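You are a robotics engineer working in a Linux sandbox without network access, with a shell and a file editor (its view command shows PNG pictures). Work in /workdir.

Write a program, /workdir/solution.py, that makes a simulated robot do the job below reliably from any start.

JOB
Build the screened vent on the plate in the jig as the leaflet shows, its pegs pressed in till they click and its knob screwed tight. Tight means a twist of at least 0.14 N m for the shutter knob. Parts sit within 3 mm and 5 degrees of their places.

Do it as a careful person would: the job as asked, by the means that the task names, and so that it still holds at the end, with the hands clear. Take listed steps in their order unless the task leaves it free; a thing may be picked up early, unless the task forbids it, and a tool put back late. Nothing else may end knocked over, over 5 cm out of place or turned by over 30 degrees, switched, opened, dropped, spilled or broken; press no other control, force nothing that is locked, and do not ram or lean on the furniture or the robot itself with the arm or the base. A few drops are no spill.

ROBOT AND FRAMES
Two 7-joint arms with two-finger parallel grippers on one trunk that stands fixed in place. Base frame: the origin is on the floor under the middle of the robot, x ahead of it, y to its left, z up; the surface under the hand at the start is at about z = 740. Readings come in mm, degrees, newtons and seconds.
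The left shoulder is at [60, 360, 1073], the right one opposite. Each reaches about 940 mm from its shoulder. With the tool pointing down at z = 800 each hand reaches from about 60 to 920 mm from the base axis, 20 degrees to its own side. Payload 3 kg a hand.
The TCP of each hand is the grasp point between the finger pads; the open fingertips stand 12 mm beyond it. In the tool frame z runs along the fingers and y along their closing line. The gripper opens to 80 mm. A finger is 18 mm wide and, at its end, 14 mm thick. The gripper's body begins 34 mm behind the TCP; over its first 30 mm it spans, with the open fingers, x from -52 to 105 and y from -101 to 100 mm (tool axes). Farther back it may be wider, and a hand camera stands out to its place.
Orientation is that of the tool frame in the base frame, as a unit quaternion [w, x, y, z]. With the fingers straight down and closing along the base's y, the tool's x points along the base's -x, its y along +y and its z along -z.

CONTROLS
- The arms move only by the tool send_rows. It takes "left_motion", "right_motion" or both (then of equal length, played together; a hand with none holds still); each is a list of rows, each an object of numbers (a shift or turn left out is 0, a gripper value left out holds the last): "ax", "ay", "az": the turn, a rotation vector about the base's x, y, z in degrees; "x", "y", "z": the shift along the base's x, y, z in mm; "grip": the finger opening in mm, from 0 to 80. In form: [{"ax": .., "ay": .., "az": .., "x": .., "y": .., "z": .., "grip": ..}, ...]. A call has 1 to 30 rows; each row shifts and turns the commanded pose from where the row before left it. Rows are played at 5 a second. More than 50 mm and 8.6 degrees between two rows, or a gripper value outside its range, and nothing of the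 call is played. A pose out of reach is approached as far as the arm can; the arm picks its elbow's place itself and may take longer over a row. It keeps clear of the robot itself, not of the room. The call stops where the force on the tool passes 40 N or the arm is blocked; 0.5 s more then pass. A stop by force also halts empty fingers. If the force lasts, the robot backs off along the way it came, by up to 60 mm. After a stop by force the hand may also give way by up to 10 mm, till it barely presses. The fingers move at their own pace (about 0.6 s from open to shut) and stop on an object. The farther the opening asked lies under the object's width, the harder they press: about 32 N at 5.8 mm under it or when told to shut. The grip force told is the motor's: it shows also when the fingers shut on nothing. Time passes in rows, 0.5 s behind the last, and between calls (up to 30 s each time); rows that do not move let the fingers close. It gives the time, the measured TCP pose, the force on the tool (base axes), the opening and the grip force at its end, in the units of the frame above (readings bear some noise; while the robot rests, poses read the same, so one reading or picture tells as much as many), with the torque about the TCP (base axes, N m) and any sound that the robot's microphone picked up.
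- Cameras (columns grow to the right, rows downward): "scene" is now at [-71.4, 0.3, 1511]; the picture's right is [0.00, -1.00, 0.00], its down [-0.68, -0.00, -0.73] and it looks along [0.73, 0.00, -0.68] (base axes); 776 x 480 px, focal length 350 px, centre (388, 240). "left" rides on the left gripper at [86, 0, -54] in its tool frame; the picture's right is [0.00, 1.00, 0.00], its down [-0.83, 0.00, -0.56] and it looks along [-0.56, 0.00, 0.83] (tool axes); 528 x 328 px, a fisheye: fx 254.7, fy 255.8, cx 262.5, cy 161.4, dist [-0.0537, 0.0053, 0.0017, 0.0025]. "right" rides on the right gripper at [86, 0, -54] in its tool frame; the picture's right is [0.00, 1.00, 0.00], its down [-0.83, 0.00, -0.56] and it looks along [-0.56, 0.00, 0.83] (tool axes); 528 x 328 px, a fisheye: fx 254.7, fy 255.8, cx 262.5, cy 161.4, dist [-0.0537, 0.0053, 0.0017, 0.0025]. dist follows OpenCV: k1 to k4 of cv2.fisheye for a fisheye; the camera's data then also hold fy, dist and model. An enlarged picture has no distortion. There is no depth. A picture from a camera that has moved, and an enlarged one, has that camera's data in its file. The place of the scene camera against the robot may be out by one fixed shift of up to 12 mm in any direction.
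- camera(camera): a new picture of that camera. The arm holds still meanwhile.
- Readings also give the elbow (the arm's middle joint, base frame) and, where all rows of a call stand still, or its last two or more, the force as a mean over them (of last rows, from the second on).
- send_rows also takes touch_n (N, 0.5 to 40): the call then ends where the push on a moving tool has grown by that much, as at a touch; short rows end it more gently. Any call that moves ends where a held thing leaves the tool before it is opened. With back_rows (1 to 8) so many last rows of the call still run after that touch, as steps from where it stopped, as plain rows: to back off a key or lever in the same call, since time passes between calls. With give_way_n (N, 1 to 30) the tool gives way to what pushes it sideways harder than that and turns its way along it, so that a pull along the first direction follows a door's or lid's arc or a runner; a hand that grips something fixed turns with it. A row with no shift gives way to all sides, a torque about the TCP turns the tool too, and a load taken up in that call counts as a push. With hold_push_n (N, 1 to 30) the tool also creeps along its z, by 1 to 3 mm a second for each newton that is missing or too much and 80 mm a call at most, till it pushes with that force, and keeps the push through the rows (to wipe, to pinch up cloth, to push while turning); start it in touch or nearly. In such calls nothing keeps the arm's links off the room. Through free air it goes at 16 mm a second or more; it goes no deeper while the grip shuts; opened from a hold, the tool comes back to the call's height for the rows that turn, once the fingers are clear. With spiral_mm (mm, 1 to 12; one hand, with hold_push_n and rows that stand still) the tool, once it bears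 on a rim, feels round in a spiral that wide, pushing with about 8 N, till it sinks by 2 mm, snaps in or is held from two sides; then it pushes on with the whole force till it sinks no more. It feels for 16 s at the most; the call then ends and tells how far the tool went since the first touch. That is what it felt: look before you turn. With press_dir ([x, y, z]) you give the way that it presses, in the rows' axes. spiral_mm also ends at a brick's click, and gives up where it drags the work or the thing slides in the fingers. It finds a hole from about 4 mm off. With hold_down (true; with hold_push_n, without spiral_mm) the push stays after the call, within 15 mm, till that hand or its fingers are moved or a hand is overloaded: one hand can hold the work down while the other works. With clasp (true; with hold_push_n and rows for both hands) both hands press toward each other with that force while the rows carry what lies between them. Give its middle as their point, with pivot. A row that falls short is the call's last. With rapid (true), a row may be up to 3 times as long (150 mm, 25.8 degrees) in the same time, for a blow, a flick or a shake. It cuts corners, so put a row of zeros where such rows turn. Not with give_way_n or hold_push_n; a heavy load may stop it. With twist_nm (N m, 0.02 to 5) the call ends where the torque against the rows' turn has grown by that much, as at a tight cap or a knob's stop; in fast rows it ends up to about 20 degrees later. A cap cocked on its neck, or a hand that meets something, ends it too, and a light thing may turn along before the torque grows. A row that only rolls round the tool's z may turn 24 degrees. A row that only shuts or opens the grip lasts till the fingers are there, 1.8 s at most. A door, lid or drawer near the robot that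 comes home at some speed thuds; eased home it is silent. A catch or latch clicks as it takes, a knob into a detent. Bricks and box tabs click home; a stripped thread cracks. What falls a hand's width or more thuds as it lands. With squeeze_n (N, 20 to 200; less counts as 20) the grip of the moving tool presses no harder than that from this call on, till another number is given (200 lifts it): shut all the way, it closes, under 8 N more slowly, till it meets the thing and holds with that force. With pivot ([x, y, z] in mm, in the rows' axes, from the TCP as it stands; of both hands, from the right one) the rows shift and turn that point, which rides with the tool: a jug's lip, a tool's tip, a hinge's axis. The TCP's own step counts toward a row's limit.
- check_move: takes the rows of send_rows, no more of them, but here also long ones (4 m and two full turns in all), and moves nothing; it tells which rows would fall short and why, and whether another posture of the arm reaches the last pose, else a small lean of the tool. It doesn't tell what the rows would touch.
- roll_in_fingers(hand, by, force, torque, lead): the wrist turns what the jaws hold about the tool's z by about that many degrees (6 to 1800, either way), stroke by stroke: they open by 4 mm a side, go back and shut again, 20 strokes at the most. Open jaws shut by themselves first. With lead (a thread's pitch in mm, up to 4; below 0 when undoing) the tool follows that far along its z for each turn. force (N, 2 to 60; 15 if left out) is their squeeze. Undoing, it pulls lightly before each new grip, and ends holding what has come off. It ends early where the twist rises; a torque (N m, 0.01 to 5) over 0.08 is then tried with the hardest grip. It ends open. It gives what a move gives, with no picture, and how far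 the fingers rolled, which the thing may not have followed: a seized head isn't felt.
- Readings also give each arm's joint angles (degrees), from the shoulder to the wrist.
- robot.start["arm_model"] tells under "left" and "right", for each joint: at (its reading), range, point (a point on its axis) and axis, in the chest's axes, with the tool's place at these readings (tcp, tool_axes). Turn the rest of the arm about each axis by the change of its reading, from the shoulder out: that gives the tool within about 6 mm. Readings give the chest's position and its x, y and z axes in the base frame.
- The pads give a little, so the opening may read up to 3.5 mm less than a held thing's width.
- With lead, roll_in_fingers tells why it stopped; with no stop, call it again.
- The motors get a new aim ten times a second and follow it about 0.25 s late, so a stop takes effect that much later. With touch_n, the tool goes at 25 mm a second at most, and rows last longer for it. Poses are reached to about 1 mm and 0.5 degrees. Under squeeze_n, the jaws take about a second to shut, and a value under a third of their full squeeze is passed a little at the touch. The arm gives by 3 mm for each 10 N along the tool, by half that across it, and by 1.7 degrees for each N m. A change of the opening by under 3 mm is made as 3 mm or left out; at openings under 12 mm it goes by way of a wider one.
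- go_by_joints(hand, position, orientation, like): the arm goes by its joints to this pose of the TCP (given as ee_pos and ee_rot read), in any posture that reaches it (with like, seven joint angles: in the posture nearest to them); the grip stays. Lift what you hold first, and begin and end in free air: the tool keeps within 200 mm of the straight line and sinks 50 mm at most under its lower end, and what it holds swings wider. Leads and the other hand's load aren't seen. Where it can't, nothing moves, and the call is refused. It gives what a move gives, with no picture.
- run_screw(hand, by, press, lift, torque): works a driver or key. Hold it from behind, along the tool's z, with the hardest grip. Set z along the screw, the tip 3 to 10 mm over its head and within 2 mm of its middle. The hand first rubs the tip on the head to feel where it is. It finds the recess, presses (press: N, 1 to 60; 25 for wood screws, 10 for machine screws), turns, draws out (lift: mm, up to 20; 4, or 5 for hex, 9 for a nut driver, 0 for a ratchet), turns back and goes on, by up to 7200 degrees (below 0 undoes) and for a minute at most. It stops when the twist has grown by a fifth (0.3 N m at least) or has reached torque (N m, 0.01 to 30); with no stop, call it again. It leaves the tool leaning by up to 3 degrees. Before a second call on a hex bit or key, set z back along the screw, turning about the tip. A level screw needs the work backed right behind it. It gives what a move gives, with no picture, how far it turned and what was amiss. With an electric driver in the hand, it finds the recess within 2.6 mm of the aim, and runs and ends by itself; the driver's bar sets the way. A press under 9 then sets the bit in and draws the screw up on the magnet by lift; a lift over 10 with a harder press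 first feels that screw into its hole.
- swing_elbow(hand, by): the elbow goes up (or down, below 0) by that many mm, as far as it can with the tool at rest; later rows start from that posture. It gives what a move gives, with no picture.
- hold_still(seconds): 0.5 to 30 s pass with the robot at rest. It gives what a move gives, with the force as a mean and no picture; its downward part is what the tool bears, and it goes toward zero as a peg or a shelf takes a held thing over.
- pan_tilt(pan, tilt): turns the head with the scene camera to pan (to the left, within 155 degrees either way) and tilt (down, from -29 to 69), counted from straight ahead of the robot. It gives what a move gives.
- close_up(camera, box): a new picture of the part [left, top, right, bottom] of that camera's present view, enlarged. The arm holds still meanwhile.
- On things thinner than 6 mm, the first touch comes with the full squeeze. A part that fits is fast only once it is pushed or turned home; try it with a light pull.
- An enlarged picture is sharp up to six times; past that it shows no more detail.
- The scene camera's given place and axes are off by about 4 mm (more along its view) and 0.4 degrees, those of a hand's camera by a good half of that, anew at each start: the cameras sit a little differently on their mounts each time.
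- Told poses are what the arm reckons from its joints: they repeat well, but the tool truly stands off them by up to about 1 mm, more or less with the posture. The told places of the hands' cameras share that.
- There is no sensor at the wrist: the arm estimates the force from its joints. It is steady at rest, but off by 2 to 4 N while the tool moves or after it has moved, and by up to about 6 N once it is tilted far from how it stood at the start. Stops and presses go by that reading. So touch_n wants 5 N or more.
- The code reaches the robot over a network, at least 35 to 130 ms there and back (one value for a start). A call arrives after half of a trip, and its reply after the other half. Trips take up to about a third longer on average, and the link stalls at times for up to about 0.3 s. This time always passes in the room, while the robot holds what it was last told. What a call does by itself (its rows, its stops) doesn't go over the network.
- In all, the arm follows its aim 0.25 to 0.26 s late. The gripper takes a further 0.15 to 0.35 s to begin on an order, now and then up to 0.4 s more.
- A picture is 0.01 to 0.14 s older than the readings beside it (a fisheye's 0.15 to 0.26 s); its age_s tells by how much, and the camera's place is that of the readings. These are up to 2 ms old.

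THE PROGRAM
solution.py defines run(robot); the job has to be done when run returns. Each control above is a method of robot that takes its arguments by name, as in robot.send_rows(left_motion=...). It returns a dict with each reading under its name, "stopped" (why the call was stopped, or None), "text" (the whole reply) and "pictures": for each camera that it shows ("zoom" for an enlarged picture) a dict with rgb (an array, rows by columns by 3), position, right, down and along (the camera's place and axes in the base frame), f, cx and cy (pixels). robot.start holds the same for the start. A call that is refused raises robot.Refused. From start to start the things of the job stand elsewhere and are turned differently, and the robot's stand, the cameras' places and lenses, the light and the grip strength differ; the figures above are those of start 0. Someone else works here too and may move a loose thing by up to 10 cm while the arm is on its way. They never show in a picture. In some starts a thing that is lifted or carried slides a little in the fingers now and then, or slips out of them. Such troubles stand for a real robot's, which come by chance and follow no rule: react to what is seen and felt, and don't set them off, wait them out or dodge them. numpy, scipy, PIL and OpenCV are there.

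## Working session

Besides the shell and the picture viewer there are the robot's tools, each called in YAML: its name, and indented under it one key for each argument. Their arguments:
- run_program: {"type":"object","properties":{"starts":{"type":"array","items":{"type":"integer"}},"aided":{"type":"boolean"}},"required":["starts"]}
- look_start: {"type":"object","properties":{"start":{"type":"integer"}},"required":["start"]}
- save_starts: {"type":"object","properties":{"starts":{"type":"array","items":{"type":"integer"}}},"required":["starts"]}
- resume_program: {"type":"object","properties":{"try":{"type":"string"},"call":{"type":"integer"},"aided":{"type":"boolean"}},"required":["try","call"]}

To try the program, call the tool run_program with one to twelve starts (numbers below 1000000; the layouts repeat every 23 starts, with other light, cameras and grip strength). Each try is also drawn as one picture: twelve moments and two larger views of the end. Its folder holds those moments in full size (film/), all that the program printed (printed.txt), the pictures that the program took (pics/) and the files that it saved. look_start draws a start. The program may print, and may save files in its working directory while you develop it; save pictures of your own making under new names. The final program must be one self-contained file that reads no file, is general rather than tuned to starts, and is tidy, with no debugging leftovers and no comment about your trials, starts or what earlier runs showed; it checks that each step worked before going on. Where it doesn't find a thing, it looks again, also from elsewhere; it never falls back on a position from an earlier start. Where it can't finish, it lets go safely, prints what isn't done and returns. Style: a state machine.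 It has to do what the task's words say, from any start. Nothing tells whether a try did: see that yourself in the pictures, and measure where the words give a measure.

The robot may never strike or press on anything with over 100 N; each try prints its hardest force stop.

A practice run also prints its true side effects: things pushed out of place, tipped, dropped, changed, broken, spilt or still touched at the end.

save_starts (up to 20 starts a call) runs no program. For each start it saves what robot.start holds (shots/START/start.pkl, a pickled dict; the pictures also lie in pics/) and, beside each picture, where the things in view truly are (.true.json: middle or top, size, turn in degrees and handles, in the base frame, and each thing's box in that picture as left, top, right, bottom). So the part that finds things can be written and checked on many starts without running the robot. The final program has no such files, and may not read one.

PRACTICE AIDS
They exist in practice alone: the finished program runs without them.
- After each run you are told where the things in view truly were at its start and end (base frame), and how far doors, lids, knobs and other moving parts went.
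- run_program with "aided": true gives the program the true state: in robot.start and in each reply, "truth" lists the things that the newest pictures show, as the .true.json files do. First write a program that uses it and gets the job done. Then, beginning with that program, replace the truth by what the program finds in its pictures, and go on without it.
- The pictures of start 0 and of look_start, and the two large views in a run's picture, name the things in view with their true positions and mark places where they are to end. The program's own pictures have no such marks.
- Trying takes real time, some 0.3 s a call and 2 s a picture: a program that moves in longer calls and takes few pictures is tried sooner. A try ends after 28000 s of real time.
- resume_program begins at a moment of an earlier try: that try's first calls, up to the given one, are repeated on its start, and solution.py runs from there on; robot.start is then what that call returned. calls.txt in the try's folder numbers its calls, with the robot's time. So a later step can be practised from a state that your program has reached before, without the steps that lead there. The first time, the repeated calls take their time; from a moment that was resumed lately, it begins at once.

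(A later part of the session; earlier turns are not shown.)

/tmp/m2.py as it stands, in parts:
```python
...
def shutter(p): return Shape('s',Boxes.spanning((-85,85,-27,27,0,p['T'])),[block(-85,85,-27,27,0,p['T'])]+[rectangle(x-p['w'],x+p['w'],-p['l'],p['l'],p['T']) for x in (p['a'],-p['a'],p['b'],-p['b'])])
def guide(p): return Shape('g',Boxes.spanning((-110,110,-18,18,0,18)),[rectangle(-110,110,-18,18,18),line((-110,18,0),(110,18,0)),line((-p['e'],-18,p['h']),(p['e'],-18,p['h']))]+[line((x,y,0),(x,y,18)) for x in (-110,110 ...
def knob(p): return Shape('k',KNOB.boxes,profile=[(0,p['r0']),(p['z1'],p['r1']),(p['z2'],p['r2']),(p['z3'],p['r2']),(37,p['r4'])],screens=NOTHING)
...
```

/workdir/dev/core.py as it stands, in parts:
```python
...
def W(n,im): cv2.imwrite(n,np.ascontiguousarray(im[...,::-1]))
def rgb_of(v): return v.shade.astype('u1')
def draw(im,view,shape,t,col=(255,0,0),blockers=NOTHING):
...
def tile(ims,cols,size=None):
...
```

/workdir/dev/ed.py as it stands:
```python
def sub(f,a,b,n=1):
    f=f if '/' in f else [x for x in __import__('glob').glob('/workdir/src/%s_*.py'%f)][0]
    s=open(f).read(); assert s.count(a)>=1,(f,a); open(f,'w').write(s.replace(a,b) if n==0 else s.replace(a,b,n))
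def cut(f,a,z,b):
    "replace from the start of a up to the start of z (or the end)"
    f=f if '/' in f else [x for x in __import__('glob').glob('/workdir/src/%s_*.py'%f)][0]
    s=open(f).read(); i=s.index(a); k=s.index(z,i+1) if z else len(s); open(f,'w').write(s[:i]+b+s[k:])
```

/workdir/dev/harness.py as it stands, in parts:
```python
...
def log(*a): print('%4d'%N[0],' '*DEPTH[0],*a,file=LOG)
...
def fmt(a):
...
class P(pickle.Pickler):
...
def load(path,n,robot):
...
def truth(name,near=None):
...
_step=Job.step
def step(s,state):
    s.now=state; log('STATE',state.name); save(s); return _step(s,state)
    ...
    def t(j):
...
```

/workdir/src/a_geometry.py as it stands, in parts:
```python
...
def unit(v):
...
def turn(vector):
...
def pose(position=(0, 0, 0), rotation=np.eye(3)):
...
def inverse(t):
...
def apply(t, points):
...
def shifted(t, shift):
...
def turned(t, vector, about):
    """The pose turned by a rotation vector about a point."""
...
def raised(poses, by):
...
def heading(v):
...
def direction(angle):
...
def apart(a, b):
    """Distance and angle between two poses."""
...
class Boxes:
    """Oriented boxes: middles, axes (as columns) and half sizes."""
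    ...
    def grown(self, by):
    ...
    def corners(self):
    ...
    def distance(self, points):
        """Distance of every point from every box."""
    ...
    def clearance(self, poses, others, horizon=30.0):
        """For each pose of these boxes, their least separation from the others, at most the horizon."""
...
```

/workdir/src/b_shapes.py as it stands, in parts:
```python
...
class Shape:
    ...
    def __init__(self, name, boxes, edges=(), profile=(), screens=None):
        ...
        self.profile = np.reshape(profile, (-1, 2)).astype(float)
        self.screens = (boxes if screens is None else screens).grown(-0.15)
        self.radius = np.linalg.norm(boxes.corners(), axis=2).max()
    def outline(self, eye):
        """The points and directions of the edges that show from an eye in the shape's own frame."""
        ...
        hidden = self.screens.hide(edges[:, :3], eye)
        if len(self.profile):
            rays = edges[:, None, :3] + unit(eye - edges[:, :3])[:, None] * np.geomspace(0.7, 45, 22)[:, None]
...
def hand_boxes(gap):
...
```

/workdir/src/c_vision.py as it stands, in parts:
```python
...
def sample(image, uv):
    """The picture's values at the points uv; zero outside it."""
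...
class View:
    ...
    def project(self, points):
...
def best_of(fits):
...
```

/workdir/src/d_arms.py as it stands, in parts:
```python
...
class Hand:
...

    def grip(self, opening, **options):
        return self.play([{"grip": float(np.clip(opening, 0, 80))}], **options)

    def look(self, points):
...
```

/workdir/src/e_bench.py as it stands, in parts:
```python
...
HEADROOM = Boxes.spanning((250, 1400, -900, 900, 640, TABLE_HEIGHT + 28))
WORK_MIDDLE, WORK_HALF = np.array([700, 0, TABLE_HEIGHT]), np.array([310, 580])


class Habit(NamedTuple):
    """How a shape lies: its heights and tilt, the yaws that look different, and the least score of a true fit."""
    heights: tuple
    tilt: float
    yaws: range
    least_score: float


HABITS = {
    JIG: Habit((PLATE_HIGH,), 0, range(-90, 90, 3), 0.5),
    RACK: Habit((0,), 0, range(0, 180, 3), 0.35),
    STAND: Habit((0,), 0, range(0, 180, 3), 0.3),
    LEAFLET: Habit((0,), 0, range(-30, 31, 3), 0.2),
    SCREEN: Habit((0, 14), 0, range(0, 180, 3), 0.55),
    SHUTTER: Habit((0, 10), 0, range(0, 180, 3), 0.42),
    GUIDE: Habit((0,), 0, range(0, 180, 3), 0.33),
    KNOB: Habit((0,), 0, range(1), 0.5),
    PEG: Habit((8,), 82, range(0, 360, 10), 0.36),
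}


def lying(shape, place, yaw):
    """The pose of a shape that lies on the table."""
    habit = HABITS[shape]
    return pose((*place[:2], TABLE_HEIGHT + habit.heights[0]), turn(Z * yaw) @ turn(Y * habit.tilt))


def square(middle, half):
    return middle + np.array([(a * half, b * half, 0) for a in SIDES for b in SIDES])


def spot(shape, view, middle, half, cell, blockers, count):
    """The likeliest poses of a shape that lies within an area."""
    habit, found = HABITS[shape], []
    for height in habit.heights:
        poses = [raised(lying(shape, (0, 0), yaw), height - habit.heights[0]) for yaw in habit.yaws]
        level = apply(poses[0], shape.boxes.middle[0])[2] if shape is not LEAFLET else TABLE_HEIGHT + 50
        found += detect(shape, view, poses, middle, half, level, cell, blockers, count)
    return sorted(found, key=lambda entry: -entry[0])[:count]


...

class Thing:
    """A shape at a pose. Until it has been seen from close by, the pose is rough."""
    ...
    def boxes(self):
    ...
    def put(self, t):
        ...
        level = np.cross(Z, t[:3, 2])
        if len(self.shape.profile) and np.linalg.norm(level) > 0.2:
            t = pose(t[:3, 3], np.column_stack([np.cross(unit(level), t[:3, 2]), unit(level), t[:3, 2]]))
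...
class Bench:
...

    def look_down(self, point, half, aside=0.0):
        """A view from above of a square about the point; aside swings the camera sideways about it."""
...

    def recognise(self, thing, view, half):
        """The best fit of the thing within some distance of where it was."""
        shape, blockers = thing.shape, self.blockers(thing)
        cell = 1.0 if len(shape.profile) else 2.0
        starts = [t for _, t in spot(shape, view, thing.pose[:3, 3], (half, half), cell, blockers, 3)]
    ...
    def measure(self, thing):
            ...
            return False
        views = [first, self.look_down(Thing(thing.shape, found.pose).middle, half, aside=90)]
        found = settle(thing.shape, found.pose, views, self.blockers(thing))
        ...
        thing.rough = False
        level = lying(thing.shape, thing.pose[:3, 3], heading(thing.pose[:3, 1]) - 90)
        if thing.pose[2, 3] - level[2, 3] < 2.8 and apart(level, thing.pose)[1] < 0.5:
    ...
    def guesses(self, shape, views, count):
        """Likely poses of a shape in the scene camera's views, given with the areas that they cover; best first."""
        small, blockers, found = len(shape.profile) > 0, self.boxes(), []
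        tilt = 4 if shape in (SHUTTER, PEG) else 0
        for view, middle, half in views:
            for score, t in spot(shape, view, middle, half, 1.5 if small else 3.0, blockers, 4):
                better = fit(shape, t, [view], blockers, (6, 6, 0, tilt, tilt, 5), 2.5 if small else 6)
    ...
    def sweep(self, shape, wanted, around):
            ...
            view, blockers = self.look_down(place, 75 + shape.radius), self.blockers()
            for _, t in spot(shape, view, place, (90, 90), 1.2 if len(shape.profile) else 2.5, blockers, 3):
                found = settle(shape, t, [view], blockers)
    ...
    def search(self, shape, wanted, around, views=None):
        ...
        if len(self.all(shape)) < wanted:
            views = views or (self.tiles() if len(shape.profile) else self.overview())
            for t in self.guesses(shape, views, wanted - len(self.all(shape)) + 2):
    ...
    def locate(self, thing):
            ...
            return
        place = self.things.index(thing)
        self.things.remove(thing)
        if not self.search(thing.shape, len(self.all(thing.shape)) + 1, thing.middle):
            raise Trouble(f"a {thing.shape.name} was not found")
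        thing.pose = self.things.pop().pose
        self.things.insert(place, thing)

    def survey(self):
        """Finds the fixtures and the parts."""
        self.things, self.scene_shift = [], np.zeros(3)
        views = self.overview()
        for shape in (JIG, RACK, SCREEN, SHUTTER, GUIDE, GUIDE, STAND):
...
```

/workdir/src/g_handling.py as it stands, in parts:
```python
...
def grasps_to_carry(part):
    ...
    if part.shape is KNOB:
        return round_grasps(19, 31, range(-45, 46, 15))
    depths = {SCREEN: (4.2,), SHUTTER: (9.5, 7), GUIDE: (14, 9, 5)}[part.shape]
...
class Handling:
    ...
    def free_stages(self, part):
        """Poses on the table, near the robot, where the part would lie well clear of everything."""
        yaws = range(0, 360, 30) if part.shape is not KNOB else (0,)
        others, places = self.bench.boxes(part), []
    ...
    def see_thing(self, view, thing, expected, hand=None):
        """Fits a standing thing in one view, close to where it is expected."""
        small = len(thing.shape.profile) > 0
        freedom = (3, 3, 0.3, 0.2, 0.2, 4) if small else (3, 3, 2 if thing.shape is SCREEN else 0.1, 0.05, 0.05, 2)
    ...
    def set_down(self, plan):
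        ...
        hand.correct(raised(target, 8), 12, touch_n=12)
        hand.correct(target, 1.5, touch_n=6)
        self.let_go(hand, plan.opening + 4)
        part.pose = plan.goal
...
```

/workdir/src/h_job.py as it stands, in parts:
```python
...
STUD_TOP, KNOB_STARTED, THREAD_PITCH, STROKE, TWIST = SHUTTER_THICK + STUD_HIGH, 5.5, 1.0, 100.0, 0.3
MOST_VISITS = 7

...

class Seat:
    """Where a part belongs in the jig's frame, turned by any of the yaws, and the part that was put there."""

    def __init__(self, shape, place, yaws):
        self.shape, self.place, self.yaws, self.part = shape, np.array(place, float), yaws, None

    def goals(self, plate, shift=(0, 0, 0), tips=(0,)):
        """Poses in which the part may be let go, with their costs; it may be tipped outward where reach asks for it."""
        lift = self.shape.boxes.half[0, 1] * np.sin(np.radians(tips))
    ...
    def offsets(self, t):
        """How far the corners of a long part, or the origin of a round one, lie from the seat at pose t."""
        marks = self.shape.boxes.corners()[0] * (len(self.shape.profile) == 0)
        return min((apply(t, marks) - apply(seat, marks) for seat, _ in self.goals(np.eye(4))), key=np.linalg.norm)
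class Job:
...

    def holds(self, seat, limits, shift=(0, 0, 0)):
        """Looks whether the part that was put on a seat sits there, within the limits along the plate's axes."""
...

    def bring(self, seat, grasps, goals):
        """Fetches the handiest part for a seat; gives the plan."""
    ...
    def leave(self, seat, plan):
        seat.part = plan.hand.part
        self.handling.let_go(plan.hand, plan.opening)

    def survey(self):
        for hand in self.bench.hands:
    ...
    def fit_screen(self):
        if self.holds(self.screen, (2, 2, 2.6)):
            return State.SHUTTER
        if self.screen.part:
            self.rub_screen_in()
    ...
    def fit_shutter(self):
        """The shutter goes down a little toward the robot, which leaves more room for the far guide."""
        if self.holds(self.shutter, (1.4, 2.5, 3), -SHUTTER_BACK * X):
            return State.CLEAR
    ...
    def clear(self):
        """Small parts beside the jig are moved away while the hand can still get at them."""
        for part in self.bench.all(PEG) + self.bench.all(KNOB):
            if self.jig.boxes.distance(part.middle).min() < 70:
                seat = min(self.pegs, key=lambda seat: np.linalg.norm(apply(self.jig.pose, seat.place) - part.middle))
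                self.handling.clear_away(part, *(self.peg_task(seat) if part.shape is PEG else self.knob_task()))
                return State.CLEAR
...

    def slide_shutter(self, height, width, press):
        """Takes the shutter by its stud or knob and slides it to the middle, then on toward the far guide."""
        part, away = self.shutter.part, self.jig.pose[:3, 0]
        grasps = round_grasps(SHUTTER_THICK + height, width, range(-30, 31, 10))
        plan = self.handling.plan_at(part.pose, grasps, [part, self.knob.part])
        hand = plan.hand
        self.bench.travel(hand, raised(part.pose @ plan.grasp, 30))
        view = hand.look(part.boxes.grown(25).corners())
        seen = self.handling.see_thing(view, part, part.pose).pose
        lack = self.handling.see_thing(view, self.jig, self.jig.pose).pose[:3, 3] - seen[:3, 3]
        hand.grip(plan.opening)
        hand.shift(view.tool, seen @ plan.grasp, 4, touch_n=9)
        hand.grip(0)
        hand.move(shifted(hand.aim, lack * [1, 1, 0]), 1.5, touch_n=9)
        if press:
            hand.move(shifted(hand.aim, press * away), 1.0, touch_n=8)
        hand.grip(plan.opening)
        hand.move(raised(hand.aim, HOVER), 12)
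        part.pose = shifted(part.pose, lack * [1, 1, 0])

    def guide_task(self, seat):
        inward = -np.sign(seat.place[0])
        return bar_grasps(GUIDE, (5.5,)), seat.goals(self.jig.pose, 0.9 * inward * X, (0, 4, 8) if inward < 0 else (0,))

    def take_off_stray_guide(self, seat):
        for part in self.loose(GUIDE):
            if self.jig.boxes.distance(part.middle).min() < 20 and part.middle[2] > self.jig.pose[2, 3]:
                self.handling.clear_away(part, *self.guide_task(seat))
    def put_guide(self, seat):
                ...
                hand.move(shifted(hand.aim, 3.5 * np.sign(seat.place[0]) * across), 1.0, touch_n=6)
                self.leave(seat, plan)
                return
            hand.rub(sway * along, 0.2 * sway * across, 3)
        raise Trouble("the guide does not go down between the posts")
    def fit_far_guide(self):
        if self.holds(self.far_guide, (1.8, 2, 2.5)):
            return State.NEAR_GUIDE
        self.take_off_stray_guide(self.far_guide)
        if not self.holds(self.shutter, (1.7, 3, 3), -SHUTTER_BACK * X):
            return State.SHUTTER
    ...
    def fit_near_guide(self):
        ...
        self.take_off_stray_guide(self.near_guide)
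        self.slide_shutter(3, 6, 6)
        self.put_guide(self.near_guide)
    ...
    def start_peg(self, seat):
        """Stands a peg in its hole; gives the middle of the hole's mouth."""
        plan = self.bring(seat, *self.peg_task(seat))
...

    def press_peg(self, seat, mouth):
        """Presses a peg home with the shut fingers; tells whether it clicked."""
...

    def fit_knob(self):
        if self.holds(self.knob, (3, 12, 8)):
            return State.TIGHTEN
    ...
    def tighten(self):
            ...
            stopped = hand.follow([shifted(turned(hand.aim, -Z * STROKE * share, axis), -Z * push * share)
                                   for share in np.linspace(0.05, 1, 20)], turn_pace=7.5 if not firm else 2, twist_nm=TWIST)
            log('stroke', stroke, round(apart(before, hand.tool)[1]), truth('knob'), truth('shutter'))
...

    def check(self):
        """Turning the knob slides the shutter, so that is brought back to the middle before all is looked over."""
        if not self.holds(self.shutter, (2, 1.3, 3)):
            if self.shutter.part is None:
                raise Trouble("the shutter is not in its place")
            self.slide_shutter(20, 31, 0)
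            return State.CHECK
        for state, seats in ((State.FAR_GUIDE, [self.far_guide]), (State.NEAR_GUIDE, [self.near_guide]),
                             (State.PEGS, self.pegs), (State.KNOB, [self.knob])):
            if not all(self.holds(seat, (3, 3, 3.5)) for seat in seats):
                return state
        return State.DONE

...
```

```bash
cd /workdir; W=190 dev/lg 028_start1 96 150 | grep -E "holds|held|lack|height|STATE|pick"; for s in 1 2 3 4; do grep -E "holds" runs/028_start$s/log.txt | head -7 | sed -e 's/ z\[-\?0.0, -\?0.0, 1.0\]//g' -e 's/  */ /g' | cut -c1-150; done; grep -h -E "height|pressed" runs/028_start[124]/log.txt | awk '{printf "%s ",$0} END{print ""}' | sed -e 's/  */ /g'
```

```text
 0 STATE SURVEY
 96 holds Fit 0.73/0.74 <809.6 -31.3 762.4 y-90.3> [-0.1 -0.5 1.2] [ 0.6 -0.3 1.3] [810.0, -30.0, 765.0] yaw-90.0 tilt0 [762.0, 767.0]
 96 STATE SHUTTER
 102 pick shutter<801.0 299.0 751.9 y-189.0> Plan 5.1 left g<63.6 0.0 15.5 y0.0 z[-0.34, 0.0, -0.94]> op63 goal<808.3 -31.6 768.0 y-269.9>
 110 held Fit 0.75/0.80 <801.2 299.1 777.4 y-189.8> moved <-1.4 1.2 -0.6 y-0.8 z[-0.0, -0.01, 1.0]>
 113 held Fit 0.69/0.75 <809.2 -30.4 791.6 y-269.8 z[0.01, -0.01, 1.0]> moved <0.3 -0.0 -0.0 y0.0>
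 113 lack [ -1.02 -1.48 -20.14] [ 1.53 1.75 21.09]
 115 held Fit 0.72/0.76 <808.1 -32.1 769.4 y89.9 z[-0.0, -0.04, 1.0]> moved <0.4 -0.3 -2.5 y0.3 z[-0.04, 0.0, 1.0]>
 115 lack [0.07 0.41 1.8 ] [0.33 0.87 5.41]
 117 held Fit 0.71/0.75 <808.2 -32.5 770.9 y89.9 z[-0.0, -0.01, 1.0]> moved <-0.0 -0.0 -0.0 y0.0>
 117 lack [-0.06 0.45 0.23] [0.21 0.52 0.85]
 118 height -1.6
 120 STATE SHUTTER
 126 holds Fit 0.75/0.76 <807.6 -33.9 765.6 y89.9> [-0.6 -2.9 -0.8] [ 0. -2.8 -0.8] [808.0, -33.0, 779.0] yaw90.0 tilt0 [768.0, 790.0]
 130 pick shutter<807.8 -33.9 765.9 y89.9> Plan 1.4 right g<-18.8 0.0 15.7 y-180.0 z[0.5, 0.0, -0.87]> op63 goal<808.3 -31.6 768.0 y-269.9>
 139 held Fit 0.67/0.71 <807.6 -33.5 790.5 y90.0 z[0.01, 0.01, 1.0]> moved <-1.4 0.0 -0.5 y-0.1 z[0.01, -0.01, 1.0]>
 142 held Fit 0.67/0.71 <807.6 -31.5 791.4 y89.8 z[0.0, 0.01, 1.0]> moved <-0.1 0.0 -0.1 y-0.0>
 142 lack [ 0.53 0.87 -19.95] [ 1.24 1.13 20.47]
 144 held Fit 0.78/0.80 <808.4 -31.0 772.2 y-269.7 z[-0.01, 0.01, 1.0]> moved <0.1 -0.0 0.2 y0.0 z[0.01, 0.0, 1.0]>
 144 lack [-0.11 0.28 -0.85] [0.33 0.38 1.47]
 146 held Fit 0.77/0.79 <808.2 -30.9 770.9 y-269.7 z[-0.0, 0.01, 1.0]> moved <-0.0 -0.0 -0.0 y-0.0>
 146 lack [-0.2 0.07 0.37] [0.34 0.17 0.75]
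 147 height -1.4
 149 STATE SHUTTER
 96 holds Fit 0.73/0.74 <809.6 -31.3 762.4 y-90.3> [-0.1 -0.5 1.2] [ 0.6 -0.3 1.3] [810.0, -30.0, 765.0] yaw-90.0 tilt0 [762.0, 767.0]
 126 holds Fit 0.75/0.76 <807.6 -33.9 765.6 y89.9> [-0.6 -2.9 -0.8] [ 0. -2.8 -0.8] [808.0, -33.0, 779.0] yaw90.0 tilt0 [768.0, 790.0]
 155 holds Fit 0.79/0.80 <808.2 -31.7 765.9 y-269.9> [ 0.4 -0.7 -0.6] [ 0.4 -0.7 -0.6] [809.0, -31.0, 779.0] yaw90.0 tilt0 [768.0, 790.0]
 218 holds Fit 0.72/0.72 <808.4 -31.5 766.7 y-269.9> [ 0.3 -0.9 -0.3] [ 0.4 -0.8 -0.3] [809.0, -31.0, 779.0] yaw90.0 tilt0 [768.0, 790.0]
 263 holds Fit 0.73/0.78 <848.7 -31.5 767.3 y-90.0> [ 0.1 -0.1 0.8] [ 0.2 -0.1 0.8] [849.0, -30.0, 777.0] yaw-90.0 tilt0 [768.0, 786.0]
 299 holds Fit 0.69/0.75 <769.6 -31.7 768.1 y-269.9> [-0.3 -0.5 1.3] [-0.3 -0.5 1.3] [770.0, -30.0, 777.0] yaw90.0 tilt0 [768.0, 786.0]
 341 holds Fit 0.62/0.65 <851.9 -116.3 794.5 y0.0> [ 0.5 -1. 1.6] [ 0.5 -1. 1.6] [853.0, -115.0, 778.0] yaw-118.0 tilt1 [756.0, 799.0]
 110 holds Fit 0.77/0.81 <809.3 72.0 764.7 y-89.8 z[0.14, -0.0, 0.99]> [-1.6 0.3 -0.7] [-0.2 0.4 6. ] [809.0, 71.0, 768.0] yaw-90.0 tilt7 [762.0, 773.
 123 holds Fit 0.79/0.79 <810.0 71.7 762.9 y-90.0> [-0.7 0.5 0.8] [-0.7 0.6 0.8] [810.0, 70.0, 765.0] yaw-90.0 tilt0 [762.0, 767.0]
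 148 holds Fit 0.72/0.73 <810.1 71.6 766.5 y-90.2> [ 0.5 0.4 -0.7] [ 1. 0.6 -0.7] [810.0, 71.0, 779.0] yaw-90.0 tilt0 [768.0, 790.0]
 188 holds Fit 0.71/0.73 <810.1 72.0 766.7 y-90.2> [ 0.4 0.4 -0.6] [ 1. 0.6 -0.6] [810.0, 71.0, 779.0] yaw-90.0 tilt0 [768.0, 790.0]
 217 holds Fit 0.73/0.79 <849.8 71.5 767.8 y-89.9> [-0.4 -0.1 0.3] [-0.3 -0. 0.3] [849.0, 70.0, 777.0] yaw-90.0 tilt0 [768.0, 786.0]
 258 holds Fit 0.75/0.80 <770.4 71.1 768.2 y-269.9> [-0.5 -0.6 -0.1] [-0.3 -0.5 -0.1] [770.0, 70.0, 777.0] yaw90.0 tilt0 [768.0, 786.0]
 293 holds Fit 0.73/0.78 <853.1 -15.6 792.1 y0.0> [ 0.1 -0.1 0.9] [ 0.1 -0.1 0.9] [853.0, -15.0, 777.0] yaw165.0 tilt1 [756.0, 799.0]
 175 holds Fit 0.74/0.74 <809.8 -34.4 764.6 y-90.1 z[-0.01, 0.04, 1.0]> [ 0.2 -3.5 -0.4] [ 0.7 -3.1 5.9] [810.0, -33.0, 768.0] yaw-90.0 tilt2 [762.0, 
 188 holds Fit 0.73/0.74 <809.5 -30.6 764.3 y-89.7> [-0.1 -0.2 2.3] [ 0.5 -0.1 2.3] [810.0, -30.0, 765.0] yaw-90.0 tilt0 [762.0, 767.0]
 223 holds Fit 0.74/0.75 <807.7 -33.0 766.7 y-269.9> [-0.2 -2.3 -0.6] [ 0.1 -2.2 -0.6] [809.0, -32.0, 779.0] yaw-90.0 tilt0 [768.0, 790.0]
 267 holds Fit 0.74/0.75 <808.0 -33.6 767.0 y-269.9> [-0.2 -2.3 -0.5] [ 0.1 -2.2 -0.5] [809.0, -32.0, 779.0] yaw-90.0 tilt0 [768.0, 790.0]
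 294 holds Fit 0.72/0.76 <848.8 -32.1 767.2 y-89.9> [ 0. -0.4 0.2] [ 0.2 -0.4 0.2] [849.0, -31.0, 777.0] yaw-90.0 tilt0 [768.0, 786.0]
 334 holds Fit 0.74/0.81 <769.5 -31.2 767.9 y90.0> [-0.3 0.3 0.4] [-0.1 0.4 0.4] [770.0, -30.0, 777.0] yaw90.0 tilt0 [768.0, 786.0]
 366 holds Fit 0.71/0.75 <852.0 -116.5 793.1 y0.0> [ 0.1 -0.3 0.5] [ 0.1 -0.3 0.5] [853.0, -115.0, 777.0] yaw-132.0 tilt1 [756.0, 799.0]
 104 holds Fit 0.76/0.77 <809.5 169.9 762.5 y-90.2> [-0.8 -0.6 0.7] [-0.2 -0.4 0.7] [810.0, 169.0, 765.0] yaw-90.0 tilt0 [762.0, 767.0]
 128 holds Fit 0.77/0.78 <809.8 169.0 767.3 y89.6> [ 0.2 -1.1 -0.3] [ 1.3 -0.8 -0.3] [810.0, 169.0, 779.0] yaw-90.0 tilt0 [768.0, 790.0]
 187 holds Fit 0.64/0.64 <810.1 169.3 766.5 y89.6> [ 0.2 -1.4 -1. ] [ 1.2 -1.1 -1. ] [810.0, 169.0, 779.0] yaw-90.0 tilt0 [768.0, 790.0]
 217 holds Fit 0.75/0.79 <849.9 170.8 768.1 y-90.0> [0.3 0.4 0.5] [0.5 0.5 0.5] [850.0, 170.0, 777.0] yaw-90.0 tilt0 [768.0, 786.0]
 284 holds Fit 0.73/0.78 <770.2 169.8 767.9 y-269.9> [-0.3 -0.6 0.2] [-0.3 -0.6 0.2] [770.0, 169.0, 777.0] yaw90.0 tilt0 [768.0, 786.0]
 313 holds Fit 0.77/0.82 <853.6 85.4 791.7 y0.0> [0.6 0.4 0.8] [0.6 0.4 0.8] [854.0, 85.0, 777.0] yaw-149.0 tilt1 [756.0, 799.0]
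 343 holds Fit 0.79/0.84 <853.5 255.4 791.1 y0.0> [ 0.1 -0.2 0.4] [ 0.1 -0.2 0.4] [853.0, 255.0, 777.0] yaw86.0 tilt1 [756.0, 799.0]
 86 height 1.9 118 height -1.6 147 height -1.4 253 height 0.7 291 height 0.7 322 height 13.7 324 height 12.6 327 height 0.1 334 pressed [ 1.1 -1.3 1. ] {'snap'} 361 height -0.1 369 pressed [ 1.6 -1.1 1. ] {'snap'} 395 height -0.8 401 pressed [ 0.9 -0.1 0.4] {'snap'} 447 height -0.3 454 pressed [ 1.6 -1. 0.1] {'snap'} 478 height 5.0 480 height -0.8 101 height 2.2 140 height 0.5 208 height 2.3 249 height 0.8 278 height 6.8 286 pressed [1.3 1.6 1.8] {'snap'} 325 height -3.1 332 pressed [ 0.5 -0.5 2.1] {'snap'} 357 height -1.7 363 pressed [1.9 1.6 0.6] {'snap'} 387 height -2.1 394 pressed [ 0.7 -0.3 1.6] {'snap'} 420 height 6.3 422 height 6.3 424 height 1.5 96 height -0.2 121 height -0.9 206 height 10.3 208 height 0.8 276 height 1.8 301 height 0.6 307 pressed [ 1.1 -0.6 2. ] {'snap'} 331 height 0.2 337 pressed [1. 0.2 1.7] {'snap'} 379 height -0.4 387 pressed [ 1.3 -0.6 0.9] {'snap'} 431 height 0.6 438 pressed [ 1.3 -0.6 0.9] {'snap'} 478 height 5.7 480 height 0.2 
```

```bash
cd /workdir; PYTHONPATH=dev python - <<'E'
from ed import *
cut('e','class Habit','class Thing','''class Habit(NamedTuple):
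    """How a shape lies: its stances as (height, tilt), the yaws that look different, the least score of a true fit,
    and the heights of what it is looked for on, besides the table."""
    stances: tuple
    yaws: range
    least_score: float
    perches: tuple = ()


HABITS = {
    JIG: Habit(((PLATE_HIGH, 0),), range(-90, 90, 3), 0.5),
    RACK: Habit(((0, 0),), range(0, 180, 3), 0.35),
    STAND: Habit(((0, 0),), range(0, 180, 3), 0.3),
    LEAFLET: Habit(((0, 0),), range(-30, 31, 3), 0.2),
    SCREEN: Habit(((0, 0), (14, 0)), range(0, 180, 3), 0.55, (28,)),
    SHUTTER: Habit(((0, 0), (10, 0)), range(0, 180, 3), 0.42, (28,)),
    GUIDE: Habit(((0, 0),), range(0, 180, 3), 0.33, (14, 35)),
    KNOB: Habit(((0, 0), (11, 80)), range(0, 360, 15), 0.5, (14, 28, 42)),
    PEG: Habit(((8, 82),), range(0, 360, 10), 0.36, (14, 28, 42)),
}


def lying(shape, place, yaw, stance=0):
    """The pose of a shape that lies on the table."""
    height, tilt = HABITS[shape].stances[stance]
    return pose((*place[:2], TABLE_HEIGHT + height), turn(Z * yaw) @ turn(Y * tilt))


def laid_flat(shape, t):
    """The most similar pose in which the shape lies on the table."""
    poses = [lying(shape, t[:3, 3], heading(t[:3, 1]) - 90, stance) for stance in range(len(HABITS[shape].stances))]
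    return min(poses, key=lambda flat: apart(flat, t)[1])


def square(middle, half):
    return middle + np.array([(a * half, b * half, 0) for a in SIDES for b in SIDES])


def spot(shape, view, middle, half, cell, blockers, count, perched=True):
    """The likeliest poses of a shape that lies within an area, on the table or on top of the blockers."""
    habit, found = HABITS[shape], []
    tops = blockers.corners()[..., 2].max(1, initial=0) - TABLE_HEIGHT
    for floor in (0, *habit.perches * perched):
        perches = blockers[np.abs(tops - floor) <= 7]
        if floor and not (perches.distance(middle) < 1.5 * max(half) + 30).any():
            continue
        for stance, (_, tilt) in enumerate(habit.stances[:1] if floor else habit.stances):
            yaws = habit.yaws if tilt or not shape.turned else (0,)
            poses = [raised(lying(shape, (0, 0), yaw, stance), floor) for yaw in yaws]
            level = apply(poses[0], shape.boxes.middle[0])[2] if shape is not LEAFLET else TABLE_HEIGHT + 50
            found += [(score, t) for score, t in
                      detect(shape, view, poses, middle, half, level, cell, blockers[tops > floor + 7], count)
                      if not floor or (perches.distance(t[:3, 3]) < 20).any()]
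    return sorted(found, key=lambda entry: -entry[0])[:count]


def settle(shape, start, views, blockers):
    """Fits a shape that lies level or leans on something, whichever way round."""
    level = pose(start[:3, 3], laid_flat(shape, start)[:3, :3])
    levels = [level, turned(level, Z * 180, level[:3, 3])] if shape is GUIDE else [level]
    flat = best_of(fit(shape, t, views, blockers, (5, 5, 3, 0, 0, 5)) for t in levels)
    if shape in (JIG, RACK, STAND):
        return flat
    pitches, rolls = ((-20, 0, 10), (0,)) if shape is PEG else ((-7, 0, 7), (-6, 0, 6))
    starts = [turned(flat.pose, flat.pose[:3, :3] @ (roll, pitch, 0), flat.pose[:3, 3])
              for pitch in pitches for roll in rolls]
    leaning_fit = best_of(fit(shape, t, views, blockers) for t in [start, *starts])
    return flat if flat.score > leaning_fit.score - 0.04 else leaning_fit


''')
sub('b','''        self.screens = (boxes''','''        self.turned = len(self.profile) > 0
        self.screens = (boxes''')
sub('b','if len(self.profile):','if self.turned:')
sub('e','if len(self.shape.profile) and','if self.shape.turned and')
sub('e','cell = 1.0 if len(shape.profile) else 2.0','cell = 1.0 if shape.turned else 2.0')
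sub('e','small, blockers, found = len(shape.profile) > 0,','small, blockers, found = shape.turned,')
sub('e','1.5 if small else 3.0, blockers, 4):','1.5 if small else 3.0, blockers, 4, perched=False):')
sub('e','1.2 if len(shape.profile) else 2.5, blockers, 3)','1.2 if shape.turned else 2.5, blockers, 4)')
sub('e','self.tiles() if len(shape.profile) else','self.tiles() if shape.turned else')
sub('g','small = len(thing.shape.profile) > 0','small = thing.shape.turned')
sub('h','(len(self.shape.profile) == 0)','(not self.shape.turned)')
cut('e','    def look_down','    def recognise','''    def look_down(self, point, half, orbit=0.0):
        """A view from above of a square about the point; the orbit swings the camera back and aside about it."""
        hand = self.nearest_hand(point)
        toward, obstacles = hand.outward(point), self.boxes() + HEADROOM
        first_lean = np.clip((np.linalg.norm((point - hand.shoulder)[:2]) - 500) / 10, 0, 30)
        for extra, lean, slant in itertools.product((0, 35, 70), (first_lean, 38), (22, 12, 2)):
            rotation = turn(direction(toward) * -0.7 * orbit * hand.sign) @ leaning(
                toward + 180 + 20 * hand.sign, lean + orbit, toward)
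            eye = point - (max(190.0, 2.1 * half) + extra) * rotation @ turn(-Y * slant) @ Z
            target = pose(eye - rotation @ CAMERA_MOUNT[:3, 3], rotation)
            if np.isfinite(hand.strain(target)[0]) and hand_boxes(80).clearance(target, obstacles)[0] > 13:
                break
        if hand.gap < 70:
            hand.grip(80)
        self.travel(hand, target)
        return hand.look(square(point, half))

''')
sub('e','half, aside=90)]','half, ORBIT)]')
sub('e','WORK_MIDDLE, WORK_HALF = ','ORBIT = 20.0\nWORK_MIDDLE, WORK_HALF = ')
sub('e','level = lying(thing.shape, thing.pose[:3, 3], heading(thing.pose[:3, 1]) - 90)','level = laid_flat(thing.shape, thing.pose)')
cut('e','        place = self.things.index(thing)','    def survey','''        self.things.remove(thing)
        try:
            if not self.search(thing.shape, len(self.all(thing.shape)) + 1, thing.middle):
                thing.rough = True
                raise Trouble(f"a {thing.shape.name} was not found")
            thing.pose, thing.rough = self.things.pop().pose, False
        finally:
            self.things.append(thing)

''')
sub('d','''        return self.play([{"grip": float(np.clip(opening, 0, 80))}], **options)
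''','''        rows = [{"grip": float(np.clip(opening, 0, 80))}]
        if self.play(rows):
            self.play(rows)
''')
sub('d','def grip(self, opening, **options)','def grip(self, opening)')
sub('g','''        hand.correct(target, 1.5, touch_n=6)
''','''        hand.correct(raised(target, 1.2), 1.5, touch_n=6)
''')
sub('g','return round_grasps(19, 31, range(-45, 46, 15))','return round_grasps(19, 31, range(-60, 61, 15))')
sub('g','yaws = range(0, 360, 30) if part.shape is not KNOB else (0,)','yaws = range(0, 360, 30)')
cut('h','class Seat','    def goals','''class Seat:
    """Where a part belongs in the jig's frame, turned by any of the yaws, and the part that was last put there."""

    def __init__(self, shape, place, yaws):
        self.shape, self.place, self.yaws = shape, np.array(place, float), yaws
        self.part, self.started, self.presses, self.clicked = None, False, 0, False

''')
cut('h','    def holds(self','    def bring','''    def holds(self, seat, limits, shift=(0, 0, 0), level=False):
        """Looks whether the part that was put on a seat sits there, within the limits along the plate's axes.

        The seat also notes whether the part is at least started. A part that is held down is known to be level.
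        """
        part, seat.started = seat.part, False
        if part is None:
            return False
        views = [self.bench.look_down(apply(self.jig.pose, seat.place), max(seat.shape.radius + 30, 70), orbit)
                 for orbit in (0, ORBIT)]
        plate = fit(JIG, self.jig.pose, views, self.bench.blockers(self.jig), (3, 3, 2, 0, 0, 0.3))
        plate = plate.pose if plate.score > 0.25 else self.jig.pose
        blockers = self.bench.blockers(part)
        if seat.shape.turned:
            found = best_of(fit(seat.shape, pose(apply(plate, seat.place + Z * up)), views, blockers, (3, 3, 4, 0, 0, 0))
                            for up in range(0, 25, 4))
        elif level:
            found = fit(seat.shape, plate @ inverse(self.jig.pose) @ part.pose, views, blockers, (3, 3, 1, 0, 0, 1), 5)
        else:
            found = settle(seat.shape, part.pose, views, blockers)
        offsets = np.abs(seat.offsets(inverse(plate) @ found.pose) - shift).max(0)
        log('holds', fmt(found), offsets.round(1), truth(seat.shape.name, found.pose[:3, 3]))
        if found.score > 0.8 * HABITS[seat.shape].least_score:
            part.pose, part.rough = self.jig.pose @ inverse(plate) @ found.pose, False
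            seat.started = np.all(offsets < (12, 12, 26))
        part.built_in = seat.started and np.all(offsets < limits)
        return part.built_in

''')
sub('h','''        seat.part = plan.hand.part
        self.handling.let_go''','''        for other in (self.far_guide, self.near_guide, *self.pegs):
            if other.part is plan.hand.part:
                other.part = None
        seat.part = plan.hand.part
        self.handling.let_go''')
sub('h','''(2, 2, 2.6)):
            return State.SHUTTER
        if self.screen.part:''','''(2, 2, 3.3)):
            return State.SHUTTER
        if self.screen.started:''')
sub('h','self.holds(self.shutter, (1.4, 2.5, 3)','self.holds(self.shutter, (1.5, 6, 3.3)')
sub('h','self.holds(self.shutter, (1.7, 3, 3)','self.holds(self.shutter, (1.9, 7, 3.3)')
sub('h','''        """Small parts beside the jig are moved away while the hand can still get at them."""
''','''        """Small parts beside the jig are moved away while the hand can still get at them."""
        for shape, count in ((KNOB, 1), (PEG, 4)):
            if not self.bench.search(shape, count, self.jig.middle):
                raise Trouble(f"a {shape.name} was not found")
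''')
cut('h','    def slide_shutter','    def guide_task','''    def slide_shutter(self, height, width, press):
        """Takes the shutter by its stud or knob and slides it to the middle, then on toward the far guide."""
        part, (away, along) = self.shutter.part, self.jig.pose[:3, :2].T
        grasps = round_grasps(SHUTTER_THICK + height, width, range(-30, 31, 10))
        plan = self.handling.plan_at(part.pose, grasps, [part, self.knob.part])
        hand = plan.hand
        self.bench.travel(hand, raised(part.pose @ plan.grasp, 30))
        view = hand.look(part.boxes.grown(25).corners())
        hand.grip(plan.opening)
        hand.shift(view.tool, self.handling.see_thing(view, part, part.pose).pose @ plan.grasp, 4, touch_n=9)
        hand.grip(0)
        for _ in range(4):
            view = hand.look(part.boxes.grown(25).corners())
            seen, plate = (self.handling.see_thing(view, thing, thing.pose).pose for thing in (part, self.jig))
            part.pose = self.jig.pose @ inverse(plate) @ seen
            lack = (plate[:3, 3] - seen[:3, 3]) @ along
            log('slide lack', round(lack, 1), truth('shutter'))
            if abs(lack) < 0.8:
                break
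            hand.move(shifted(hand.aim, lack * along), 1.5, rest=1, touch_n=12)
        if press:
            hand.move(shifted(hand.aim, press * away), 1.0, touch_n=8)
            part.pose = shifted(part.pose, SHUTTER_BACK * away)
        hand.grip(plan.opening)
        hand.move(raised(hand.aim, HOVER), 12)

''')
sub('h','self.slide_shutter(3, 6, 6)','self.slide_shutter(3, 6, 7)')
sub('h','(1.8, 2, 2.5)','(1.8, 2, 3.3)',0)
sub('h','''        """Stands a peg in its hole; gives the middle of the hole's mouth."""''','''        """Stands a peg in its hole."""''')
sub('h','''                self.leave(seat, plan)
                return mouth
''','''                seat.presses, seat.clicked = 0, False
                self.leave(seat, plan)
                return
''')
cut('h','    def press_peg','    def fit_knob','''    def press_peg(self, seat):
        """Presses a peg home with the shut fingers, and listens for the click."""
        hand, tool = self.point_at(apply(self.jig.pose, seat.place + Z * (PEG_HEAD / 2 + 0.5)), [seat.part], 28)
        self.bench.link.heard.clear()
        hand.move(raised(hand.aim, -44), 2, touch_n=PRESS_FORCE + 2 * min(seat.presses, 2))
        log('pressed', (hand.tool[:3, 3] - tool[:3, 3]).round(1), self.bench.link.heard)
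        hand.move(raised(hand.aim, HOVER), 12)
        seat.presses += 1
        seat.clicked |= bool(self.bench.link.heard & {"snap", "click"})

    def fit_pegs(self):
        """A peg counts as home when it has clicked and is down, or stays quite down under three presses."""
        seat = next((seat for seat in self.pegs if not (seat.part and seat.part.built_in)), None)
        if seat is None:
            return State.KNOB
        if not self.holds(seat, (3, 3, 3.5 if seat.clicked else 2 if seat.presses >= 3 else 0)):
            (self.press_peg if seat.started else self.start_peg)(seat)
        return State.PEGS

''')
sub('h','self.holds(self.knob, (3, 12, 8))','self.holds(self.knob, (4, 12, 8.5))')
sub('h','twist_nm=TWIST)','\n                                  twist_nm=TWIST if stroke < 28 else 0.7 * TWIST)')
cut('h','    def check(self)','    def step(','''    def check(self):
        """Turning the knob slides the shutter, so that is brought back to the middle before all is looked over."""
        if not self.holds(self.shutter, (2.5, 1.6, 4), level=True):
            if not self.shutter.started:
                raise Trouble("the shutter is not seen in its place")
            self.slide_shutter(20, 31, 0)
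            return State.CHECK
        if not all(self.holds(seat, (3, 3, 3.5)) for seat in self.pegs):
            return State.PEGS
        return State.DONE if self.holds(self.knob, (4, 4, 3.5)) else State.KNOB

''')
sub('h','MOST_VISITS = 7','MOST_VISITS = 9')
E
cd /tmp/w; cat > t2.py <<'E'
import sys,glob; sys.path.insert(0,'/workdir/dev')
from harness import *
run=sys.argv[1]; j=load(run,int(sys.argv[2]),None); b=j.bench; sh=getattr(core,sys.argv[5])
for f in sorted(glob.glob('/workdir/runs/%s/v/*.pkl'%run)):
    n=int(f[-8:-4])
    if not int(sys.argv[3])<=n<=int(sys.argv[4]): continue
    d=pickle.load(open(f,'rb')); v=View(d,d['camera'],Boxes(*d['blockers']),d['tool'])
    ray=d['camera'][:3,2]; place=v.eye+ray*(750-v.eye[2])/ray[2]; bl=b.blockers(); t0=time.time()
    out=[(s,t,settle(sh,t,[v],bl)) for s,t in spot(sh,v,place,(90,90),1.2,bl,4)]
    print(n,place[:2].round(),'%.1fs'%(time.time()-t0),' '.join('%.2f/%.2f'%(s,F.score)+(str(F.pose[:3,3].round().astype(int)) if F.score>.3 else '') for s,t,F in out))
E
python t2.py 028_start3 452 460 548 PEG
```

```text
464 [786. 151.] 2.0s 0.20/0.37[791 149 771] 0.20/0.33[828 147 761] 0.19/0.33[837 148 763] 0.17/0.42[782 146 757]
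466 [578. 561.] 0.3s 0.16/0.12 0.13/0.04 0.13/0.08 0.12/0.05
469 [ 476. -555.] 0.3s 0.11/0.05 0.10/0.04 0.09/0.04 0.09/0.05
472 [700.   9.] 0.5s 0.34/0.26 0.32/0.24 0.31/0.17 0.31/0.28
475 [860.   6.] 0.6s 0.31/0.29 0.30/0.27 0.29/0.31[811 -13 803] 0.27/0.25
478 [ 697. -170.] 0.6s 0.32/0.30 0.30/0.48[ 745 -139  790] 0.30/0.21 0.29/0.19
480 [ 860. -169.] 0.6s 0.32/0.41[ 874 -157  797] 0.32/0.32[ 874 -139  784] 0.29/0.18 0.27/0.23
482 [ 850. -155.] 1.9s 0.17/0.25 0.17/0.10 0.16/0.11 0.16/0.11
486 [699. 168.] 0.6s 0.30/0.35[746 107 802] 0.30/0.43[768 150 775] 0.30/0.15 0.30/0.24
488 [538.  14.] 0.5s 0.16/0.12 0.16/0.16 0.16/0.06 0.15/0.15
490 [860. 165.] 0.6s 0.32/0.26 0.32/0.37[877  91 785] 0.31/0.28 0.31/0.40[877  81 784]
493 [ 532. -173.] 0.3s 0.19/0.12 0.19/0.08 0.19/0.10 0.19/0.05
496 [534. 170.] 0.5s 0.19/0.06 0.19/0.21 0.18/0.06 0.17/0.04
499 [ 698. -328.] 0.3s 0.19/0.09 0.16/0.07 0.16/0.07 0.15/0.05
501 [ 861. -330.] 0.3s 0.21/0.08 0.21/0.08 0.19/0.04 0.19/0.06
504 [700. 325.] 0.3s 0.34/0.35[780 296 762] 0.31/0.36[759 306 748] 0.30/0.23 0.27/0.30
508 [ 532. -325.] 0.2s 0.21/0.14 0.19/0.10 0.19/0.11 0.18/0.08
512 [374.  25.] 0.4s 0.25/0.19 0.25/0.09 0.22/0.07 0.22/0.11
514 [861. 327.] 0.3s 0.54/0.50[804 269 751] 0.35/0.40[780 296 748] 0.35/0.17 0.32/0.25
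518 [ 371. -181.] 0.2s 0.25/0.20 0.22/0.08 0.22/0.22 0.21/0.13
521 [370. 179.] 0.4s 0.23/0.31[346 140 741] 0.23/0.08 0.22/0.08 0.21/0.08
523 [534. 322.] 0.4s 0.16/0.10 0.16/0.06 0.16/0.07 0.16/0.08
526 [ 704. -485.] 0.3s 0.18/0.06 0.18/0.14 0.16/0.11 0.15/0.13
528 [ 864. -490.] 0.3s 0.29/0.11 0.25/0.08 0.25/0.21 0.23/0.18
530 [ 371. -327.] 0.2s 0.27/0.07 0.25/0.08 0.23/0.10 0.22/0.17
532 [ 541. -479.] 0.2s 0.16/0.03 0.16/0.05 0.16/0.05 0.15/0.05
536 [372. 324.] 0.2s 0.27/0.12 0.26/0.19 0.25/0.11 0.24/0.13
538 [706. 485.] 0.2s 0.20/0.10 0.19/0.13 0.17/0.14 0.13/0.03
540 [865. 487.] 0.3s 0.17/0.13 0.15/0.12 0.14/0.05 0.13/0.03
542 [543. 478.] 0.2s 0.24/0.12 0.22/0.07 0.21/0.11 0.20/0.05
545 [ 384. -472.] 0.2s 0.34/0.15 0.32/0.14 0.31/0.15 0.31/0.13
548 [385. 470.] 0.2s 0.34/0.15 0.34/0.12 0.32/0.15 0.31/0.08
```

```bash
cd /tmp/w; cat > t3.py <<'E'
import sys,glob; sys.path.insert(0,'/workdir/dev')
from harness import *
# true lying pegs: detect score, fit score, brightness
for run in sys.argv[1:]:
  out=[]
  for f in sorted(glob.glob('/workdir/runs/%s/v/*.pkl'%run)):
    d=pickle.load(open(f,'rb'))
    if 'peg' not in d['best'] or not d['truth'] or len(d['best'])>1: continue
    t,s=d['best']['peg']
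    if t[2,3]>766: continue
    c=apply(t,(0,0,-15)); dist=min([np.linalg.norm(np.array(x['centre'])-c) for x in d['truth'] if 'peg' in x['name']]+[99])
    v=View(d,d['camera'],Boxes(*d['blockers']),d['tool'])
    D=spot(PEG,v,t[:3,3],(8,8),1.2,NOTHING,1)
    out.append((dist<6,D[0][0] if D else 0,s))
  o=np.array(out); T=o[o[:,0]>0]; F=o[o[:,0]==0]
  print(run,'true n',len(T),'det',np.sort(T[:,1])[:6].round(2),'fit',np.sort(T[:,2])[:8].round(2),'| false fit',np.sort(F[:,2])[::-1][:6].round(2))
E
python t3.py 028_start1 028_start2 028_start3 028_start4
```

```text
028_start1 true n 32 det [0.19 0.2  0.2  0.21 0.22 0.23] fit [0.5  0.52 0.53 0.54 0.54 0.55 0.55 0.56] | false fit []
028_start2 true n 27 det [0.09 0.11 0.13 0.15 0.16 0.17] fit [0.38 0.4  0.44 0.46 0.46 0.47 0.47 0.49] | false fit [0.3  0.19 0.1  0.06]
028_start3 true n 22 det [0.13 0.14 0.18 0.19 0.21 0.28] fit [0.38 0.4  0.44 0.49 0.5  0.54 0.56 0.57] | false fit [0.41 0.36 0.34 0.34 0.33 0.33]
028_start4 true n 34 det [0.17 0.17 0.18 0.19 0.19 0.2 ] fit [0.34 0.42 0.42 0.43 0.47 0.48 0.49 0.5 ] | false fit [0.23 0.23]
```

```bash
cd /tmp/w; cat > t4.py <<'E'
import sys,glob; sys.path.insert(0,'/workdir/dev')
from harness import *
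def feats(v,t,bl):
    zs=np.r_[np.linspace(-32,-12,11),np.linspace(-2,2,5)]; rs=np.r_[[4]*11,[8]*5]
    side=unit(np.cross(t[:3,2],v.eye-t[:3,3]))
    P=np.array([apply(t,Z*z)+side*r*k for z,r in zip(zs,rs) for k in (-.5,0,.5)]); P=P[v.shows(P,bl)]
    if len(P)<4: return [0,0,0,0]
    uv=v.project(P)[None]; c=sample(v.shade,uv)[0]; e=sample(v.field,uv)[0]
    g=c.mean(1); m=np.median(c,0)
    return [np.median(g)/np.percentile(v.shade.mean(2),60), m[0]/m[1], m[2]/m[1], np.std(c[:,0]/(c[:,2]+5))]
T=[];F=[];ims=[]
for run in ('028_start1','028_start2','028_start3','028_start4'):
  for f in sorted(glob.glob('/workdir/runs/%s/v/*.pkl'%run)):
    d=pickle.load(open(f,'rb'))
    if 'peg' not in d['best'] or not d['truth'] or len(d['best'])>1: continue
    t,s=d['best']['peg']; c=apply(t,(0,0,-15)); dist=min([np.linalg.norm(np.array(x['centre'])-c) for x in d['truth'] if 'peg' in x['name']]+[99])
    if t[2,3]>766 or dist>6: continue
    T.append([s]+feats(View(d,d['camera'],Boxes(*d['blockers']),d['tool']),t,NOTHING))
T=np.array(T); print(np.percentile(T,[0,3,10,50,90,100],axis=0).round(2))
run='028_start3'; j=load(run,452,None); b=j.bench; sh=PEG
for n in (464,475,478,480,486,490,504,514,521):
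    d=pickle.load(open('/workdir/runs/%s/v/%04d.pkl'%(run,n),'rb')); v=View(d,d['camera'],Boxes(*d['blockers']),d['tool'])
    ray=d['camera'][:3,2]; place=v.eye+ray*(750-v.eye[2])/ray[2]; bl=b.blockers(); im=rgb_of(v)
    for s,t in spot(sh,v,place,(90,90),1.2,bl,4):
        G=settle(sh,t,[v],bl)
        if G.score>.33: print(n,round(G.score,2),round(G.share,2),np.round(feats(v,G.pose,bl),2),len(v.outline(sh,G.pose,bl)[0]),len(v.outline(sh,G.pose,NOTHING)[0])); draw(im,v,sh,G.pose,blockers=bl)
    ims.append(im)
W('/tmp/a.png',tile([ims[i] for i in (2,3,4,7)],2,480))
E
python t4.py
```

```text
[[0.34 0.96 0.92 0.8  0.02]
 [0.4  1.   0.97 0.81 0.02]
 [0.47 1.07 0.99 0.82 0.03]
 [0.59 1.17 1.09 0.86 0.04]
 [0.68 1.31 1.13 0.9  0.08]
 [0.72 1.78 1.17 0.92 0.17]]
464 0.37 0.41 [0.72 0.79 0.98 0.13] 130 130
464 0.33 0.35 [0.87 0.77 0.96 0.13] 131 131
464 0.42 0.43 [1.1  0.98 0.87 0.15] 55 92
478 0.48 0.48 [0.87 1.18 0.84 0.21] 109 109
480 0.41 0.47 [0.5  0.84 0.9  0.01] 109 109
486 0.35 0.4 [0.62 0.78 0.97 0.02] 98 98
486 0.43 0.44 [0.61 0.79 0.99 0.14] 133 133
490 0.37 0.46 [0.57 0.78 0.96 0.02] 109 109
490 0.4 0.41 [0.23 1.24 0.85 0.21] 87 107
504 0.35 0.4 [0.64 0.77 0.96 0.01] 68 98
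504 0.36 0.37 [0.56 0.78 0.97 0.14] 132 132
514 0.5 0.64 [1.06 0.95 0.93 0.04] 107 107
514 0.4 0.42 [0 0 0 0] 34 103
```

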